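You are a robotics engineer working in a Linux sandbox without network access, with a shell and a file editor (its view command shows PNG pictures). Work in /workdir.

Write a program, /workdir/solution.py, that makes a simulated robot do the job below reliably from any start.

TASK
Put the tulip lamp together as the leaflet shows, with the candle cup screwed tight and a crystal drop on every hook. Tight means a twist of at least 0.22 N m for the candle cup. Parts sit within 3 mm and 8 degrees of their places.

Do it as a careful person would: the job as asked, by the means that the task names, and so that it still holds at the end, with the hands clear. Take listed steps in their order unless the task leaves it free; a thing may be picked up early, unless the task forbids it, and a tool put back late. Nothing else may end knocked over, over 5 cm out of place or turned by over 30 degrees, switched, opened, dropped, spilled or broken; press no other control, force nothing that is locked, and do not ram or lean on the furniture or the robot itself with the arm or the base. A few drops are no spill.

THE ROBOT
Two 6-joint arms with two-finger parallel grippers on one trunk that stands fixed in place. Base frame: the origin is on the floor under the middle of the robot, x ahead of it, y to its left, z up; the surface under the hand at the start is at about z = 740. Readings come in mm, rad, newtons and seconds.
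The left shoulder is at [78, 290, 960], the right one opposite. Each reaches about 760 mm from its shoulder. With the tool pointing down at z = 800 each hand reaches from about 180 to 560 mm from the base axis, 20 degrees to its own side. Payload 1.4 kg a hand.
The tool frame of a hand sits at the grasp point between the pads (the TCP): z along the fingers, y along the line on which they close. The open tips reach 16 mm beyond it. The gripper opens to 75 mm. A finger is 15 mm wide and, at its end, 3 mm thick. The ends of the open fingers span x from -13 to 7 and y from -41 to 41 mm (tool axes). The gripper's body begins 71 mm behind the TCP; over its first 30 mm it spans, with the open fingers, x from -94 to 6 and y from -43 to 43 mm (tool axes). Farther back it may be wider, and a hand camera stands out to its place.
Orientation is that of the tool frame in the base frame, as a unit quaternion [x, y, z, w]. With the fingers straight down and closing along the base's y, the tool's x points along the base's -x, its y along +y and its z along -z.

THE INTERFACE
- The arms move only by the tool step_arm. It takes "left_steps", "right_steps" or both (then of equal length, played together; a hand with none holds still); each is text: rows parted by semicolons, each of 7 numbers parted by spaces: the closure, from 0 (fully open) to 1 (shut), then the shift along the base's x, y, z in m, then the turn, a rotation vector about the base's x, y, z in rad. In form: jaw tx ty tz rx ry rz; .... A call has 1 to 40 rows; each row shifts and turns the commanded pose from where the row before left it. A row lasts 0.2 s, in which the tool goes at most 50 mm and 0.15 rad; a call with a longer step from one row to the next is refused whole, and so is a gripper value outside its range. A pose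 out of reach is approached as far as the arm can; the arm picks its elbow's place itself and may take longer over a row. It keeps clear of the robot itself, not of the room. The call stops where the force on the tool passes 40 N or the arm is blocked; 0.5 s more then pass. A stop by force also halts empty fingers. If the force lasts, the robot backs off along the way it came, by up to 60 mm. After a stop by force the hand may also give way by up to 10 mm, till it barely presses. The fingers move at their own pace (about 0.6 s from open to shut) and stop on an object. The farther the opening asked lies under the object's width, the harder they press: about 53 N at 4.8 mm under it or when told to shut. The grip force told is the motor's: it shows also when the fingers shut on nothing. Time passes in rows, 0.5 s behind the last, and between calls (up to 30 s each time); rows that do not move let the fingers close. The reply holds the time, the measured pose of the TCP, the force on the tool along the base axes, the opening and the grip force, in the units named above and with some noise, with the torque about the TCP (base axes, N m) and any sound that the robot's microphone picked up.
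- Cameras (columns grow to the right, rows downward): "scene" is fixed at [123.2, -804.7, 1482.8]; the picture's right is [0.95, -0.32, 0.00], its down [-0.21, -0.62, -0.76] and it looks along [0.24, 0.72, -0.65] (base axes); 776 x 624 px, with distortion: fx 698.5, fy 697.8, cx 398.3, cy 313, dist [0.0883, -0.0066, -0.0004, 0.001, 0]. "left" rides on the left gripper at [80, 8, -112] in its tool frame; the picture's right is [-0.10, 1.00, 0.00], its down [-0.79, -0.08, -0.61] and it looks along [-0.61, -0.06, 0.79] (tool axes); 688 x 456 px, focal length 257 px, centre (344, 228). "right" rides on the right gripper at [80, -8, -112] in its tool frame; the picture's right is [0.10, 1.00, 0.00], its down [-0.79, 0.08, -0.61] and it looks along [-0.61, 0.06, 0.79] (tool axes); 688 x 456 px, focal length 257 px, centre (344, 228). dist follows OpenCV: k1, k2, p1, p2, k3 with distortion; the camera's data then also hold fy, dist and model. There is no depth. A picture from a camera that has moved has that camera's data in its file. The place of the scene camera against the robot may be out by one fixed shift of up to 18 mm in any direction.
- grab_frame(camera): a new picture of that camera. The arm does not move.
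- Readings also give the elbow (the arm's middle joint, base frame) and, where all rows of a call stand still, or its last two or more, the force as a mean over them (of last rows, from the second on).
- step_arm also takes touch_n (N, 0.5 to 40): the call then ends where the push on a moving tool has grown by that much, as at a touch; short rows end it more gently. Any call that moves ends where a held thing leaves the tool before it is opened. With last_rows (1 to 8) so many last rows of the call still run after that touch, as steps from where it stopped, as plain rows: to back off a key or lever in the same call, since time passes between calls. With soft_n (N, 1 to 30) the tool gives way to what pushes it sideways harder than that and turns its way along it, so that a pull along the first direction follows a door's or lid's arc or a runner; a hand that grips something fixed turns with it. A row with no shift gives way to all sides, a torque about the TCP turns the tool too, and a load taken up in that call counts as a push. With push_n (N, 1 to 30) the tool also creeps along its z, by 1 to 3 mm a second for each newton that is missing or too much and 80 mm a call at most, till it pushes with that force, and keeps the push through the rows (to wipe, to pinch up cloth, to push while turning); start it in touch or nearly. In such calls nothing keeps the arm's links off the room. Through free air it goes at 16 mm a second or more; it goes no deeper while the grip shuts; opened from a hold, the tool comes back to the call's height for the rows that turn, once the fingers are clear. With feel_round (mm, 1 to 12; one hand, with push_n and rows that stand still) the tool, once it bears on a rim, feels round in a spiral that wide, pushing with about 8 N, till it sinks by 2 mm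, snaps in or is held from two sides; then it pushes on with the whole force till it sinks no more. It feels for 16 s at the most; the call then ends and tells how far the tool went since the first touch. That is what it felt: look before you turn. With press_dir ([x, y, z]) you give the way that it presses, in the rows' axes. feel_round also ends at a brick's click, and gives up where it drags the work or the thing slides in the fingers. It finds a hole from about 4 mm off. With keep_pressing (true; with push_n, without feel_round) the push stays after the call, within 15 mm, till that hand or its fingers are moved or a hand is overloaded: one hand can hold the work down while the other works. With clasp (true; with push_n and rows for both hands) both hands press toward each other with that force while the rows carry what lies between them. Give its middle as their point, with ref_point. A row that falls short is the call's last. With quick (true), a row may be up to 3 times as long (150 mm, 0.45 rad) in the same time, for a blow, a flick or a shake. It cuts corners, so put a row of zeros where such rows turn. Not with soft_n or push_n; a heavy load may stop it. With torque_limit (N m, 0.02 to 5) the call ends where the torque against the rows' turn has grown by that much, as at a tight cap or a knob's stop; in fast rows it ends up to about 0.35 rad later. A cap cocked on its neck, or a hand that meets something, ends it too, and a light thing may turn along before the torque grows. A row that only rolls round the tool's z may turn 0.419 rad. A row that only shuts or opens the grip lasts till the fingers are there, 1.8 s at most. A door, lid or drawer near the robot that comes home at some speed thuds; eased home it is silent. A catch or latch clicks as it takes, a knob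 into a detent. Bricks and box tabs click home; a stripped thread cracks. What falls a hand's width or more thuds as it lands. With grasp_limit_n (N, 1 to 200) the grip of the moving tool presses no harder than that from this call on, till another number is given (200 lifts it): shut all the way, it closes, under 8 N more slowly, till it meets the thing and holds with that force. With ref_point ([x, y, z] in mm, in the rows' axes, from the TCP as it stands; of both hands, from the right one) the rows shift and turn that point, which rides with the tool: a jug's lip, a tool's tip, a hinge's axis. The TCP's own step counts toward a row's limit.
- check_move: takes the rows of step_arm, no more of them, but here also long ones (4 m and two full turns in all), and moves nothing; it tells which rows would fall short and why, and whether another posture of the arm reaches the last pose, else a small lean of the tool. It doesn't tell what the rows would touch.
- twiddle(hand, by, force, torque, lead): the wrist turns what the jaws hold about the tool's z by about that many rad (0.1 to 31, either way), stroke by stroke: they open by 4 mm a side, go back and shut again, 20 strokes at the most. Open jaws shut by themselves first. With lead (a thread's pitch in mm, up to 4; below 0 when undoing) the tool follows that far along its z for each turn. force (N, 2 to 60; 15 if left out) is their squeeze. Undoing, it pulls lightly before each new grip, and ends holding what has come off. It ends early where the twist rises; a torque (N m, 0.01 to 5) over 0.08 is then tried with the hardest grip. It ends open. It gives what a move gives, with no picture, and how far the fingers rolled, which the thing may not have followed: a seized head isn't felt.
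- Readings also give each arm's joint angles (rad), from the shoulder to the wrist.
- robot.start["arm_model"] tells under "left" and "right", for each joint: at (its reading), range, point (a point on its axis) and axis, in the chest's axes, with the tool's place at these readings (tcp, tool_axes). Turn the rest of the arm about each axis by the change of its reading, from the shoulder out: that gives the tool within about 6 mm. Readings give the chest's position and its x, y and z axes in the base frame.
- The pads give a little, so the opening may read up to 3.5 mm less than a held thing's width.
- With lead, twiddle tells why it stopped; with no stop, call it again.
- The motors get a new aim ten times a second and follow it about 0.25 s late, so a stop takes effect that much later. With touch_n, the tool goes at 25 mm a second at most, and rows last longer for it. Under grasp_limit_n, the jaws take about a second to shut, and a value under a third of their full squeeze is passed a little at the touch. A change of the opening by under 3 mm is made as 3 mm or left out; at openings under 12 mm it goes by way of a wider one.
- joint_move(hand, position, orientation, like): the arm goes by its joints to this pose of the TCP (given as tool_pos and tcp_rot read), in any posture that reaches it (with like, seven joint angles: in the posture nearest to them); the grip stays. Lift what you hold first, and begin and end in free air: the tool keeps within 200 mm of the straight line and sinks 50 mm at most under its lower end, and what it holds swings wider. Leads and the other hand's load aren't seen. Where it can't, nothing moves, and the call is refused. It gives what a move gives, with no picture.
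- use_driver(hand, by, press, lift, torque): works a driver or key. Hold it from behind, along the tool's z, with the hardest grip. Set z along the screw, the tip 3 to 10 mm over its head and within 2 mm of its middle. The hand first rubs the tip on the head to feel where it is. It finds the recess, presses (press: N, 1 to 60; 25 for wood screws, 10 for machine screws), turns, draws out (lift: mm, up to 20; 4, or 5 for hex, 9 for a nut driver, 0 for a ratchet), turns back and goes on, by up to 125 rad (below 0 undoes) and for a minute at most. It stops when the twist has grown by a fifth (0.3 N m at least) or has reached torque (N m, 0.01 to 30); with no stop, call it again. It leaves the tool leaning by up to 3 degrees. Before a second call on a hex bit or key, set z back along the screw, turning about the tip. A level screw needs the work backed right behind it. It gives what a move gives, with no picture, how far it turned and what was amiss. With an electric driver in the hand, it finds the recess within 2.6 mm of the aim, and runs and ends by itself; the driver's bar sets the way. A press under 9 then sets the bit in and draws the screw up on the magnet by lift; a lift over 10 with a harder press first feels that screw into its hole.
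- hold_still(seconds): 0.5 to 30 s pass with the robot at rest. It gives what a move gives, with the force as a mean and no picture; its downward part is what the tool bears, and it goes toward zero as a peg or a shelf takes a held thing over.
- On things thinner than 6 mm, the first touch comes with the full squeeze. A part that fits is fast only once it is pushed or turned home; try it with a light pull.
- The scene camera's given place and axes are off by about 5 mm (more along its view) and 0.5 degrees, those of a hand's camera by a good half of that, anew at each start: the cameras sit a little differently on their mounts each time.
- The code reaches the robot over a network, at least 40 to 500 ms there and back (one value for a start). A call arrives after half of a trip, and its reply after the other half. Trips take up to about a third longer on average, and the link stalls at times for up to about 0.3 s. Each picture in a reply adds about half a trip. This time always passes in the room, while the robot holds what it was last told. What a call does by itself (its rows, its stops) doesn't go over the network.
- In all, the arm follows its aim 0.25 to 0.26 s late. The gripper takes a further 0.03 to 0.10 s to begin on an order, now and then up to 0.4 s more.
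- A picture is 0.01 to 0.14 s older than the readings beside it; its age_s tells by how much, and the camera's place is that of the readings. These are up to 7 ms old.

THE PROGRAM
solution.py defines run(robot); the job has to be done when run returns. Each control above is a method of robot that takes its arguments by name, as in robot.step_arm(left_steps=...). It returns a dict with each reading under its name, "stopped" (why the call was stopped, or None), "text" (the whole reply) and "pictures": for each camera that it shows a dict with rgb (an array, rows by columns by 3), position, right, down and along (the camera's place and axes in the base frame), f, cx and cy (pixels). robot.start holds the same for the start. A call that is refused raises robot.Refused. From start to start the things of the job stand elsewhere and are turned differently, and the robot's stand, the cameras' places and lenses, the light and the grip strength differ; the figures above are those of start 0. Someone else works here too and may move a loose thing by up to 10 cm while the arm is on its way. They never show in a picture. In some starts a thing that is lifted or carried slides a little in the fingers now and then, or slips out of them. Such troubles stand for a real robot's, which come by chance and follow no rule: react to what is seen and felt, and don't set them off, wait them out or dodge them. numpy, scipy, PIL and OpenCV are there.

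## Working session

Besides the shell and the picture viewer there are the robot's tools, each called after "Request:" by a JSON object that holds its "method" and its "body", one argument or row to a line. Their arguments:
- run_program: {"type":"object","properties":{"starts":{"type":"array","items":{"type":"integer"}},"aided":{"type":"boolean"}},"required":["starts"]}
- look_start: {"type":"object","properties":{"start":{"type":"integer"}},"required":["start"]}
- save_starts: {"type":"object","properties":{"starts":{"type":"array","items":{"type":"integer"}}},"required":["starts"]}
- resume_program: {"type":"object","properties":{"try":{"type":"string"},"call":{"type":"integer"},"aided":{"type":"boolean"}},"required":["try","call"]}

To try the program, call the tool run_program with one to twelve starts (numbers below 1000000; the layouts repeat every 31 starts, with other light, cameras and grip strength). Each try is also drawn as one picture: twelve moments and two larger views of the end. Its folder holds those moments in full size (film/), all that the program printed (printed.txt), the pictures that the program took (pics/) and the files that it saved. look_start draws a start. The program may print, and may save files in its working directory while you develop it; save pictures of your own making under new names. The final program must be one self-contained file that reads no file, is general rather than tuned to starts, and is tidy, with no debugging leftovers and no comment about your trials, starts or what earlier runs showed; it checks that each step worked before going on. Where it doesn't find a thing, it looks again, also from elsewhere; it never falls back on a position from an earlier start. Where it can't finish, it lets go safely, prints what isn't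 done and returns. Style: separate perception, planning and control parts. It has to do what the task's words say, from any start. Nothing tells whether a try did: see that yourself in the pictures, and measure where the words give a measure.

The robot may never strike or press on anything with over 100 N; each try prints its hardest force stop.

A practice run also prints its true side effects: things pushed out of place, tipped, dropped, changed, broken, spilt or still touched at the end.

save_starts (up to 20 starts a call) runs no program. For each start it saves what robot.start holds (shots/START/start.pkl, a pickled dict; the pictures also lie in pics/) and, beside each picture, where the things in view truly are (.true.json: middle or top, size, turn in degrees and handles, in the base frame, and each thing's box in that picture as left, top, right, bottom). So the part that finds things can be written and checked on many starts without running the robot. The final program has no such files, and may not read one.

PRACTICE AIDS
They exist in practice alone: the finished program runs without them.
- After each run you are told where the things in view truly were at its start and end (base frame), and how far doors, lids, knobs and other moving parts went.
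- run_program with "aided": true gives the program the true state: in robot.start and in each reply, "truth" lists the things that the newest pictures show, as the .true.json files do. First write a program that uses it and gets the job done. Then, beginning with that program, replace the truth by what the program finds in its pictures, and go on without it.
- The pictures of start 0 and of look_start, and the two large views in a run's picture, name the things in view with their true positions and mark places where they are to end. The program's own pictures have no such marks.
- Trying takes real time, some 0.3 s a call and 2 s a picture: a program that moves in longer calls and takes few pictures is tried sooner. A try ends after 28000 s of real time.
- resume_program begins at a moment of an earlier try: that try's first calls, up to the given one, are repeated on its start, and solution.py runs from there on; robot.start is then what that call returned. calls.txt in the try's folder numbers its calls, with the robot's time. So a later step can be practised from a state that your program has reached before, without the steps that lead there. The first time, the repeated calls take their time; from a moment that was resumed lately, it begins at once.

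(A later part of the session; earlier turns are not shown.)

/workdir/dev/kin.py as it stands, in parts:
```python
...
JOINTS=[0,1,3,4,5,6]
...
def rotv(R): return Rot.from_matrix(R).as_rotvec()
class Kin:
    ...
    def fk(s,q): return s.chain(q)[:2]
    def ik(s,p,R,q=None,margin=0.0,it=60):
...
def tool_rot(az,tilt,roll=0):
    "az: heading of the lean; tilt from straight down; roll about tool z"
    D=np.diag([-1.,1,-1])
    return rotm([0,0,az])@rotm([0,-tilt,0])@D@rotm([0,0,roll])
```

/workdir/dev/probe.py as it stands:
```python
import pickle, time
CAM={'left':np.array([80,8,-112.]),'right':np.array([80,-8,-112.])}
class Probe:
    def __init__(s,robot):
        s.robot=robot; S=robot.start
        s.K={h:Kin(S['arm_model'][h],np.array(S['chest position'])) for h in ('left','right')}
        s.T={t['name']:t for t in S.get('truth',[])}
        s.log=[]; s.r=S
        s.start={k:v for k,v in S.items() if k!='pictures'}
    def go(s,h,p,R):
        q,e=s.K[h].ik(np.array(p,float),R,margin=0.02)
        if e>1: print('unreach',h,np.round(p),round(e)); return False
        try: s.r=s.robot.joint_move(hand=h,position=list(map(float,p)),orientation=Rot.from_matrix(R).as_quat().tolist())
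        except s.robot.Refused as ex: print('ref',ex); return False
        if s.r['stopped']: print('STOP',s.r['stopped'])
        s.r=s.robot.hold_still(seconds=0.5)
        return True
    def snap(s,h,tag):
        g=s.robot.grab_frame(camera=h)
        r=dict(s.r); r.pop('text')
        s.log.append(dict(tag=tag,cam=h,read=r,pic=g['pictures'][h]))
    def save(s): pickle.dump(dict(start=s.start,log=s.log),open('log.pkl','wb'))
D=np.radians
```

```bash
cd /workdir; du -sh runs; df -h /workdir | tail -1; python3 - <<'EOF'
import pickle,numpy as np
for s in (0,7):
    o=pickle.load(open(f'runs/007_start{s}/steps.pkl','rb'))
    c=np.zeros(3); p0=np.array([380,150,980.])
    for ax,d,p,q,f in o:
        c[ax]+=d
        if s==0 or ax==0: print(ax,d,c,(np.array(p)-p0).round(1),q,f)
EOF
```

```text
550M	runs
/dev/vda        252G  2.1G   80G   3% /
0 1 [1. 0. 0.] [ 0.2 -0.1  6.7] [0.212, 0.941, -0.06, 0.258] [-0.2, 0.6, 0.3]
0 1 [2. 0. 0.] [0.8 0.1 5.6] [0.212, 0.941, -0.06, 0.257] [-0.5, 0.7, -0.3]
0 1 [3. 0. 0.] [0.8 0.2 5.4] [0.212, 0.941, -0.06, 0.257] [-0.5, -0.3, 0.2]
0 1 [4. 0. 0.] [0.9 0.2 4.7] [0.212, 0.941, -0.059, 0.256] [-1.4, 0.2, 0.5]
0 1 [5. 0. 0.] [1.  0.2 3.6] [0.212, 0.942, -0.059, 0.255] [-1.0, 1.0, 0.7]
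0 -1 [4. 0. 0.] [ 0.8 -0.1  3.6] [0.212, 0.942, -0.059, 0.255] [-0.2, -0.9, 0.5]
0 -1 [3. 0. 0.] [0.8 0.1 3.6] [0.212, 0.942, -0.059, 0.255] [0.0, -0.2, 1.1]
0 -1 [2. 0. 0.] [ 0.6 -0.3  3.6] [0.212, 0.942, -0.059, 0.255] [0.6, -1.2, 1.0]
0 -1 [1. 0. 0.] [ 0.4 -1.   3.4] [0.213, 0.942, -0.059, 0.255] [0.8, 0.3, 1.7]
0 -1 [0. 0. 0.] [ 0.3 -1.1  3.3] [0.213, 0.942, -0.059, 0.255] [1.7, 0.0, 0.6]
0 4 [4. 0. 0.] [ 0.6 -0.5  3. ] [0.212, 0.942, -0.059, 0.254] [-1.5, 0.8, 0.3]
0 -4 [0. 0. 0.] [ 0.1 -1.3  3.1] [0.213, 0.942, -0.059, 0.254] [0.7, -0.6, 0.9]
1 1 [0. 1. 0.] [ 0.2 -0.8  2.9] [0.212, 0.942, -0.059, 0.254] [-0.2, -0.6, 1.3]
1 1 [0. 2. 0.] [0.3 0.2 2.7] [0.211, 0.942, -0.058, 0.254] [1.0, -0.4, 1.1]
1 1 [0. 3. 0.] [0.3 0.5 2.7] [0.21, 0.942, -0.059, 0.254] [0.9, -0.8, 1.3]
1 1 [0. 4. 0.] [0.5 1.  2.7] [0.211, 0.942, -0.059, 0.253] [0.8, -1.0, 0.8]
1 1 [0. 5. 0.] [1.1 2.5 2.3] [0.208, 0.943, -0.058, 0.253] [1.2, -1.1, 1.8]
1 -1 [0. 4. 0.] [1.  2.5 2.2] [0.208, 0.943, -0.058, 0.253] [0.7, -1.0, -0.3]
1 -1 [0. 3. 0.] [0.7 2.1 2.1] [0.208, 0.943, -0.058, 0.253] [1.2, -0.5, -0.1]
1 -1 [0. 2. 0.] [0.7 2.2 2. ] [0.209, 0.943, -0.059, 0.253] [1.3, -0.6, 0.4]
1 -1 [0. 1. 0.] [0.4 1.3 2. ] [0.209, 0.943, -0.058, 0.253] [0.8, -0.2, 0.8]
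1 -1 [0. 0. 0.] [0.3 1.1 1.9] [0.21, 0.943, -0.058, 0.252] [0.8, -1.0, 0.7]
1 4 [0. 4. 0.] [0.7 3.  1.8] [0.208, 0.943, -0.058, 0.252] [0.7, -0.7, 1.1]
1 -4 [0. 0. 0.] [0.  1.3 1.7] [0.21, 0.943, -0.058, 0.252] [1.1, 0.6, 0.5]
2 1 [0. 0. 1.] [-0.1  1.2  1.6] [0.21, 0.943, -0.058, 0.252] [0.7, 0.1, 0.9]
2 1 [0. 0. 2.] [-0.1  1.2  1.5] [0.21, 0.943, -0.058, 0.252] [-0.3, -0.3, -0.3]
2 1 [0. 0. 3.] [0.1 1.5 1.6] [0.21, 0.943, -0.058, 0.252] [-0.2, 0.3, -0.1]
2 1 [0. 0. 4.] [0.  1.2 1.7] [0.21, 0.943, -0.058, 0.252] [-1.0, 2.0, -1.6]
2 1 [0. 0. 5.] [0.1 1.1 1.8] [0.21, 0.943, -0.058, 0.252] [-0.5, 0.8, -0.8]
2 -1 [0. 0. 4.] [0.1 1.  2. ] [0.21, 0.943, -0.058, 0.252] [-0.3, 0.5, -1.5]
2 -1 [0. 0. 3.] [0.3 1.2 2.1] [0.21, 0.943, -0.058, 0.253] [0.1, 0.5, -0.8]
2 -1 [0. 0. 2.] [0.1 0.9 2.1] [0.21, 0.943, -0.058, 0.253] [0.4, -0.1, 0.7]
2 -1 [0. 0. 1.] [0.1 0.9 2.1] [0.21, 0.943, -0.058, 0.253] [1.4, 0.8, -0.5]
2 -1 [0. 0. 0.] [-0.2  0.6  1.9] [0.21, 0.943, -0.058, 0.253] [1.1, 0.1, 0.1]
2 4 [0. 0. 4.] [-0.1  0.9  2. ] [0.209, 0.943, -0.058, 0.253] [-0.2, 0.2, -1.1]
2 -4 [0. 0. 0.] [0. 1. 2.] [0.209, 0.943, -0.058, 0.253] [0.2, -0.5, 1.1]
0 1 [1. 0. 0.] [ 0.1 -0.1  8. ] [0.213, 0.94, -0.06, 0.259] [1.1, 0.2, 0.6]
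0 1 [2. 0. 0.] [0.1 0.4 7.8] [0.213, 0.94, -0.06, 0.258] [-0.2, 0.3, 0.5]
0 1 [3. 0. 0.] [0.2 0.5 6.4] [0.213, 0.941, -0.06, 0.256] [0.1, 0.4, 1.6]
0 1 [4. 0. 0.] [0.4 0.7 4.9] [0.213, 0.941, -0.059, 0.255] [-0.6, 0.6, 0.1]
0 1 [5. 0. 0.] [0.6 0.9 3.7] [0.212, 0.942, -0.058, 0.252] [-0.7, 0.7, 1.2]
0 -1 [4. 0. 0.] [0.4 0.4 3.7] [0.213, 0.942, -0.059, 0.252] [0.2, 0.2, 1.7]
0 -1 [3. 0. 0.] [0.4 0.4 3.6] [0.213, 0.942, -0.059, 0.252] [-0.5, 0.8, 0.9]
0 -1 [2. 0. 0.] [0.3 0.  3.6] [0.214, 0.942, -0.059, 0.252] [0.8, -0.6, -0.1]
0 -1 [1. 0. 0.] [ 0.1 -0.2  3.6] [0.214, 0.942, -0.059, 0.252] [0.0, -0.4, 0.7]
0 -1 [0. 0. 0.] [-0.1 -0.3  3.5] [0.214, 0.942, -0.059, 0.252] [0.8, 0.5, 2.4]
0 4 [4. 0. 0.] [0.7 0.7 3.3] [0.212, 0.942, -0.058, 0.252] [-0.9, 0.5, -0.1]
0 -4 [0. 0. 0.] [-0.2 -0.2  3.1] [0.214, 0.942, -0.059, 0.252] [0.7, 0.1, 0.4]
```

```bash
cd /workdir
cat > dev/p_dead.py <<'EOF'
def run(robot):
    P=Probe(robot); out=[]
    H=('left','right'); cmd={}
    def qread(h,r):
        return P.K[h].ik(np.array(r[h+'_tool_pos']),Rot.from_quat(r[h+'_tcp_rot']).as_matrix(),np.array(r[h+'_joint angles'])[JOINTS])[0]
    def send(qs,hold=0):
        a={}
        for h in H:
            rows=[]
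            for q in qs[h]:
                p,R=P.K[h].fk(q); p0,R0=cmd[h]
                rows.append('0 '+' '.join('%.7f'%x for x in np.r_[(p-p0)/1000,rotv(R@R0.T)])); cmd[h]=(p,R)
            a[h+'_steps']=';'.join(rows+['0 0 0 0 0 0 0']*hold)
        P.r=robot.step_arm(**a)
        out.append(dict(t=P.r['clock'],**{h:(qs[h][-1].copy(),qread(h,P.r),P.r[h+'_wrist_force'],P.r[h+'_moment']) for h in H}))
    for pos,tilt in (([380,220,980],30),([620,300,960],55)):
        q0={}
        for h,sg in (('left',1),('right',-1)):
            p=np.array(pos,float)*[1,sg,1]
            if h=='right' and pos[0]>500: p=np.array([300,-300,920.]); tilt=0
            R=tool_rot(D(-10*sg),D(tilt)); P.go(h,p,R); cmd[h]=(p,R); q0[h]=P.K[h].ik(p,R)[0]
        amp=np.array([.03,.03,.03,.08,.08,.08])
        for s in list(np.arange(1,11)/10)+list(1-np.arange(1,21)/10)+list(-1+np.arange(1,21)/10):
            send({h:[q0[h]+s*amp] for h in H})
        for k in range(4): send({h:[q0[h]+amp] for h in H},hold=5)
        for k in range(3): send({h:[q0[h]-amp*0] for h in H},hold=0)
    pickle.dump(out,open('dead.pkl','wb'))
EOF
cat dev/kin.py dev/probe.py dev/p_dead.py > solution.py
```

```text
(no output)
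```

Request:
{"method": "run_program", "body": {
  "starts": [7,29],
  "aided": true
}}

```text
start 7: the program crashed; ended at 55 s after 59 calls; force stops 0; side effects: none; picture: runs/008_start7/film.png
truly, at the start (base frame, mm): lamp foot middle [650.0, -17.0, 816.0], turned -24.0 degrees; lamp stem middle [627.0, 142.0, 790.0], turned 60.0 degrees; drip dish middle [437.0, -23.0, 747.0], turned -48.0 degrees; crystal drop middle [470.0, -192.0, 782.0], turned -15.0 degrees; crystal drop middle [451.0, -259.0, 782.0], turned -15.0 degrees; crystal drop middle [433.0, -327.0, 782.0], turned -15.0 degrees; crystal drop middle [537.0, -210.0, 782.0], turned -15.0 degrees; crystal drop middle [519.0, -278.0, 782.0], turned -15.0 degrees; crystal drop middle [500.0, -345.0, 782.0], turned -15.0 degrees; stub candle middle [565.0, 290.0, 780.0], turned 99.0 degrees; tulip shade middle [336.0, 252.0, 801.0], turned 8.0 degrees; candle cup middle [458.0, 201.0, 760.0], turned 23.0 degrees; prism rack middle [485.0, -269.0, 754.0], turned -105.0 degrees; candle block middle [460.0, 340.0, 752.0], turned -90.0 degrees
truly, at the end (base frame, mm): lamp foot middle [650.0, -17.0, 816.0], turned -24.0 degrees; lamp stem middle [627.0, 142.0, 790.0], turned 60.0 degrees; drip dish middle [437.0, -23.0, 747.0], turned -48.0 degrees; crystal drop middle [470.0, -192.0, 782.0], turned -15.0 degrees; crystal drop middle [451.0, -259.0, 782.0], turned -15.0 degrees; crystal drop middle [433.0, -327.0, 782.0], turned -15.0 degrees; crystal drop middle [537.0, -210.0, 782.0], turned -15.0 degrees; crystal drop middle [519.0, -278.0, 782.0], turned -15.0 degrees; crystal drop middle [500.0, -345.0, 782.0], turned -15.0 degrees; stub candle middle [565.0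, 290.0, 780.0], turned 99.0 degrees; tulip shade middle [336.0, 252.0, 801.0], turned 8.0 degrees; candle cup middle [458.0, 201.0, 760.0], turned 23.0 degrees; prism rack middle [485.0, -269.0, 754.0], turned -105.0 degrees; candle block middle [460.0, 340.0, 752.0], turned -90.0 degrees
Traceback (most recent call last):
  File "solution.py", line 88, in run
    for k in range(3): send({h:[q0[h]-amp*0] for h in H},hold=0)
                       ~~~~^^^^^^^^^^^^^^^^^^^^^^^^^^^^^^^^^^^^^
  File "solution.py", line 76, in send
    P.r=robot.step_arm(**a)
        ~~~~~~~~~~~~~~^^^^^
Refused: row 1 steps farther than a row can; nothing moved

start 29: the program crashed; ended at 72 s after 59 calls; force stops 0; side effects: none; picture: runs/008_start29/film.png
truly, at the start (base frame, mm): lamp foot middle [591.0, -81.0, 816.0], turned 159.0 degrees; lamp stem middle [578.0, 398.0, 790.0], turned -115.0 degrees; drip dish middle [403.0, 59.0, 747.0], turned 129.0 degrees; crystal drop middle [454.0, -232.0, 782.0], turned 1.0 degrees; crystal drop middle [455.0, -302.0, 782.0], turned 1.0 degrees; crystal drop middle [456.0, -372.0, 782.0], turned 1.0 degrees; crystal drop middle [524.0, -231.0, 782.0], turned 1.0 degrees; crystal drop middle [525.0, -301.0, 782.0], turned 1.0 degrees; crystal drop middle [526.0, -371.0, 782.0], turned 1.0 degrees; stub candle middle [398.0, 269.0, 780.0], turned 61.0 degrees; tulip shade middle [605.0, 113.0, 801.0], turned -156.0 degrees; candle cup middle [479.0, 233.0, 760.0], turned -126.0 degrees; candle block middle [460.0, 340.0, 752.0], turned -90.0 degrees; prism rack middle [490.0, -302.0, 754.0], turned -89.0 degrees
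truly, at the end (base frame, mm): lamp foot middle [591.0, -81.0, 816.0], turned 159.0 degrees; lamp stem middle [578.0, 398.0, 790.0], turned -115.0 degrees; drip dish middle [403.0, 59.0, 747.0], turned 129.0 degrees; crystal drop middle [454.0, -232.0, 782.0], turned 1.0 degrees; crystal drop middle [455.0, -302.0, 782.0], turned 1.0 degrees; crystal drop middle [456.0, -372.0, 782.0], turned 1.0 degrees; crystal drop middle [524.0, -231.0, 782.0], turned 1.0 degrees; crystal drop middle [525.0, -301.0, 782.0], turned 1.0 degrees; crystal drop middle [526.0, -371.0, 782.0], turned 1.0 degrees; stub candle middle [398.0, 269.0, 780.0], turned 61.0 degrees; tulip shade middle [605.0, 113.0, 801.0], turned -156.0 degrees; candle cup middle [479.0, 233.0, 760.0], turned -126.0 degrees; candle block middle [460.0, 340.0, 752.0], turned -90.0 degrees; prism rack middle [490.0, -302.0, 754.0], turned -89.0 degrees; leaflet middle [727.0, -417.0, 873.0], turned -78.0 degrees
Traceback (most recent call last):
  File "solution.py", line 88, in run
    for k in range(3): send({h:[q0[h]-amp*0] for h in H},hold=0)
                       ~~~~^^^^^^^^^^^^^^^^^^^^^^^^^^^^^^^^^^^^^
  File "solution.py", line 76, in send
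    P.r=robot.step_arm(**a)
        ~~~~~~~~~~~~~~^^^^^
Refused: row 1 steps farther than a row can; nothing moved
```

```bash
cd /workdir; sed -i 's/for k in range(3): send({h:\[q0\[h\]-amp\*0\] for h in H},hold=0)/for k in range(3): send({h:[q0[h]+amp*0.5*(k==0),q0[h]] for h in H},hold=0)/' dev/p_dead.py; cat dev/kin.py dev/probe.py dev/p_dead.py > solution.py
```

```text
(no output)
```

Request:
{"method": "run_program", "body": {
  "starts": [7,29],
  "aided": true
}}

```text
start 7: the program ran to its end; ended at 116 s after 122 calls; force stops 0; side effects: none; picture: runs/009_start7/film.png
truly, at the start (base frame, mm): lamp foot middle [650.0, -17.0, 816.0], turned -24.0 degrees; lamp stem middle [627.0, 142.0, 790.0], turned 60.0 degrees; drip dish middle [437.0, -23.0, 747.0], turned -48.0 degrees; crystal drop middle [470.0, -192.0, 782.0], turned -15.0 degrees; crystal drop middle [451.0, -259.0, 782.0], turned -15.0 degrees; crystal drop middle [433.0, -327.0, 782.0], turned -15.0 degrees; crystal drop middle [537.0, -210.0, 782.0], turned -15.0 degrees; crystal drop middle [519.0, -278.0, 782.0], turned -15.0 degrees; crystal drop middle [500.0, -345.0, 782.0], turned -15.0 degrees; stub candle middle [565.0, 290.0, 780.0], turned 99.0 degrees; tulip shade middle [336.0, 252.0, 801.0], turned 8.0 degrees; candle cup middle [458.0, 201.0, 760.0], turned 23.0 degrees; prism rack middle [485.0, -269.0, 754.0], turned -105.0 degrees; candle block middle [460.0, 340.0, 752.0], turned -90.0 degrees
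truly, at the end (base frame, mm): lamp foot middle [650.0, -17.0, 816.0], turned -24.0 degrees; lamp stem middle [627.0, 142.0, 790.0], turned 60.0 degrees; drip dish middle [437.0, -23.0, 747.0], turned -48.0 degrees; crystal drop middle [470.0, -192.0, 782.0], turned -15.0 degrees; crystal drop middle [451.0, -259.0, 782.0], turned -15.0 degrees; crystal drop middle [433.0, -327.0, 782.0], turned -15.0 degrees; crystal drop middle [537.0, -210.0, 782.0], turned -15.0 degrees; crystal drop middle [519.0, -278.0, 782.0], turned -15.0 degrees; crystal drop middle [500.0, -345.0, 782.0], turned -15.0 degrees; stub candle middle [565.0, 290.0, 780.0], turned 99.0 degrees; tulip shade middle [336.0, 252.0, 801.0], turned 8.0 degrees; candle cup middle [458.0, 201.0, 760.0], turned 23.0 degrees; candle block middle [460.0, 340.0, 752.0], turned -90.0 degrees; prism rack middle [485.0, -269.0, 754.0], turned -105.0 degrees

start 29: the program ran to its end; ended at 148 s after 122 calls; force stops 0; side effects: none; picture: runs/009_start29/film.png
truly, at the start (base frame, mm): lamp foot middle [591.0, -81.0, 816.0], turned 159.0 degrees; lamp stem middle [578.0, 398.0, 790.0], turned -115.0 degrees; drip dish middle [403.0, 59.0, 747.0], turned 129.0 degrees; crystal drop middle [454.0, -232.0, 782.0], turned 1.0 degrees; crystal drop middle [455.0, -302.0, 782.0], turned 1.0 degrees; crystal drop middle [456.0, -372.0, 782.0], turned 1.0 degrees; crystal drop middle [524.0, -231.0, 782.0], turned 1.0 degrees; crystal drop middle [525.0, -301.0, 782.0], turned 1.0 degrees; crystal drop middle [526.0, -371.0, 782.0], turned 1.0 degrees; stub candle middle [398.0, 269.0, 780.0], turned 61.0 degrees; tulip shade middle [605.0, 113.0, 801.0], turned -156.0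 degrees; candle cup middle [479.0, 233.0, 760.0], turned -126.0 degrees; candle block middle [460.0, 340.0, 752.0], turned -90.0 degrees; prism rack middle [490.0, -302.0, 754.0], turned -89.0 degrees
truly, at the end (base frame, mm): lamp foot middle [591.0, -81.0, 816.0], turned 159.0 degrees; lamp stem middle [578.0, 398.0, 790.0], turned -115.0 degrees; drip dish middle [403.0, 59.0, 747.0], turned 129.0 degrees; crystal drop middle [454.0, -232.0, 782.0], turned 1.0 degrees; crystal drop middle [455.0, -302.0, 782.0], turned 1.0 degrees; crystal drop middle [456.0, -372.0, 782.0], turned 1.0 degrees; crystal drop middle [524.0, -231.0, 782.0], turned 1.0 degrees; crystal drop middle [525.0, -301.0, 782.0], turned 1.0 degrees; crystal drop middle [526.0, -371.0, 782.0], turned 1.0 degrees; stub candle middle [398.0, 269.0, 780.0], turned 61.0 degrees; tulip shade middle [605.0, 113.0, 801.0], turned -156.0 degrees; candle cup middle [479.0, 233.0, 760.0], turned -126.0 degrees; candle block middle [460.0, 340.0, 752.0], turned -90.0 degrees; prism rack middle [490.0, -302.0, 754.0], turned -89.0 degrees
```

```bash
cd /workdir; python3 - <<'EOF'
import pickle,numpy as np,glob
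np.set_printoptions(precision=1,suppress=True,linewidth=200)
for f in sorted(glob.glob('runs/009_*/dead.pkl')):
    o=pickle.load(open(f,'rb'))
    for h in ('left','right'):
      for b in (0,57):
        e=np.array([(x[h][0]-x[h][1])*1000 for x in o[b:b+57]])
        dn=e[25:30].mean(0); up=e[45:50].mean(0)
        print(f[5:18],h,b,'half',(up-dn)/2,'mid',(up+dn)/2,'sd',e[45:50].std(0),'creep',e[53]-e[49])
o=pickle.load(open('runs/009_start7/dead.pkl','rb'))
for x in o[8:57:2]: print(x['t'],(x['left'][0]-o[56]['left'][0])*1000,(x['left'][1]-o[56]['left'][0])*1000,x['left'][2])
EOF
```

```text
009_start29/d left 0 half [ 7.2 17.3 17.6 17.  15.8 11.4] mid [ 0.7 -2.8 -2.7 -0.9  1.6  1.2] sd [1.6 1.6 1.2 1.1 2.7 2.5] creep [-1.2 -0.5 -4.6  0.4 -3.1  1.3]
009_start29/d left 57 half [ 6.9 23.8 15.9 20.9 14.9 12.3] mid [-1.  -3.1 -3.8 -1.  -2.5 -1. ] sd [0.8 2.4 2.  3.5 1.4 1.4] creep [-2.2 -4.8 -0.4 -9.9 -2.2 -0.5]
009_start29/d right 0 half [ 8.  15.1 15.4 16.9 15.8 10.6] mid [-0.4 -2.1 -0.5 -2.9 -1.1  0. ] sd [1.3 1.8 1.6 2.1 1.4 1.7] creep [-1.8  0.1 -4.3 -0.3 -2.3 -3.6]
009_start29/d right 57 half [ 7.6 16.  15.1 12.9 14.7  9.9] mid [ 0.8 -1.9 -3.2  0.2  0.4  0.3] sd [0.8 2.3 1.  1.3 1.  1.4] creep [-1.7 -0.8 -2.1 -3.2  0.   0.1]
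009_start7/de left 0 half [ 9.1 17.5 16.2 20.  12.6 13.3] mid [-0.2 -1.5 -5.1 -0.7 -0.8  0.4] sd [0.4 1.5 2.3 1.9 1.5 2.3] creep [-1.9 -1.8 -1.7 -1.3 -3.8 -1.3]
009_start7/de left 57 half [ 7.6 23.9 15.2 23.6 10.7 11.6] mid [ 0.8 -3.6 -2.  -3.   1.3  0.9] sd [1.1 1.9 2.  4.  2.6 2.6] creep [-1.  -0.7 -4.3 -3.7 -3.7 -1.1]
009_start7/de right 0 half [ 6.7 15.8 16.7 14.7 14.3 10.5] mid [ 1.  -2.3 -2.1 -2.3  1.1  0.5] sd [0.6 1.  1.8 1.2 0.8 2.3] creep [-2.5  0.6 -7.4  2.  -1.7 -0.5]
009_start7/de right 57 half [ 7.3 15.8 13.9 12.  14.2  9.3] mid [-0.  -2.6 -4.1 -0.1 -0.9  0.8] sd [0.9 3.3 1.8 2.  1.6 2.2] creep [-1.7 -1.7 -0.3 -4.  -1.9 -2. ]
12.4 [27. 27. 27. 72. 72. 72.] [19.8 16.2 12.  55.4 63.3 58.8] [-0.3, 0.0, 1.1]
14.1 [27. 27. 27. 72. 72. 72.] [21.8 18.6 16.5 63.1 71.6 70.4] [0.3, 0.9, 0.1]
15.7 [21. 21. 21. 56. 56. 56.] [21.5 19.7 15.4 64.  66.4 67.1] [0.9, 0.6, 0.3]
17.4 [15. 15. 15. 40. 40. 40.] [19.8 16.6 17.2 56.7 55.2 57. ] [1.5, -0.2, 0.8]
19.0 [ 9.  9.  9. 24. 24. 24.] [15.8 18.3 14.9 46.2 30.6 35.2] [-0.6, -1.7, -0.3]
20.9 [3. 3. 3. 8. 8. 8.] [ 7.7 17.  14.9 28.3 13.7 17.8] [-0.2, -0.7, -1.1]
22.7 [-3. -3. -3. -8. -8. -8.] [ 4.1 12.9 15.4 11.   1.2  5.9] [-0.4, -0.4, -1.9]
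24.4 [ -9.  -9.  -9. -24. -24. -24.] [ -3.8   6.5  14.9  -8.9 -14.8  -9.2] [-0.1, -1.7, -0.6]
26.1 [-15. -15. -15. -40. -40. -40.] [ -6.3   2.5   7.9 -22.3 -29.2 -27.5] [-0.5, -0.2, -1.3]
27.8 [-21. -21. -21. -56. -56. -56.] [-12.6  -1.8   0.1 -35.1 -45.5 -46.9] [-0.2, -0.4, -1.8]
29.4 [-27. -27. -27. -72. -72. -72.] [-17.6  -7.1  -5.7 -49.9 -57.8 -59.4] [-0.9, -0.8, -1.6]
31.0 [-27. -27. -27. -72. -72. -72.] [-23.8 -11.4 -10.8 -61.8 -67.9 -67.2] [0.0, -0.3, -1.4]
32.8 [-21. -21. -21. -56. -56. -56.] [-24.1 -11.6 -10.7 -61.9 -67.5 -65.5] [0.8, 0.2, -0.4]
34.5 [-15. -15. -15. -40. -40. -40.] [-20.1 -10.1 -12.5 -58.5 -55.4 -56.7] [0.9, 0.6, -0.2]
36.1 [ -9.  -9.  -9. -24. -24. -24.] [-17.8 -11.8 -11.2 -41.9 -34.7 -39.4] [0.8, 0.9, 0.0]
37.9 [-3. -3. -3. -8. -8. -8.] [-12.7 -11.1 -10.4 -23.2 -20.9 -16.6] [-0.1, 0.2, -0.1]
39.5 [3. 3. 3. 8. 8. 8.] [ -5.9  -9.  -12.2  -5.   -5.9  -5. ] [-0.1, 0.7, 1.3]
41.2 [ 9.  9.  9. 24. 24. 24.] [-2.4 -6.1 -5.1  7.6  7.5  8.2] [0.2, 0.1, 0.9]
42.8 [15. 15. 15. 40. 40. 40.] [ 8.   2.1 -0.1 22.8 28.5 25. ] [0.5, 0.9, 1.6]
44.8 [21. 21. 21. 56. 56. 56.] [12.   2.2 12.7 35.7 44.7 38.8] [0.2, 0.1, 1.2]
46.5 [27. 27. 27. 72. 72. 72.] [18.1 12.5 14.7 53.9 61.1 57.5] [0.2, 0.7, 0.7]
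49.1 [30. 30. 30. 80. 80. 80.] [21.8 14.7 17.6 61.2 70.5 70.2] [0.0, 0.3, 1.2]
52.7 [30. 30. 30. 80. 80. 80.] [21.5 15.4 18.9 61.1 70.  70.1] [-0.1, 0.7, 0.6]
55.6 [0. 0. 0. 0. 0. 0.] [11.3 13.8 17.7 27.9 21.9 21.5] [-0.5, -0.5, -1.4]
57.6 [0. 0. 0. 0. 0. 0.] [ 6.8 12.9 19.1 18.8  8.5  7.3] [0.8, -0.6, -2.2]
```

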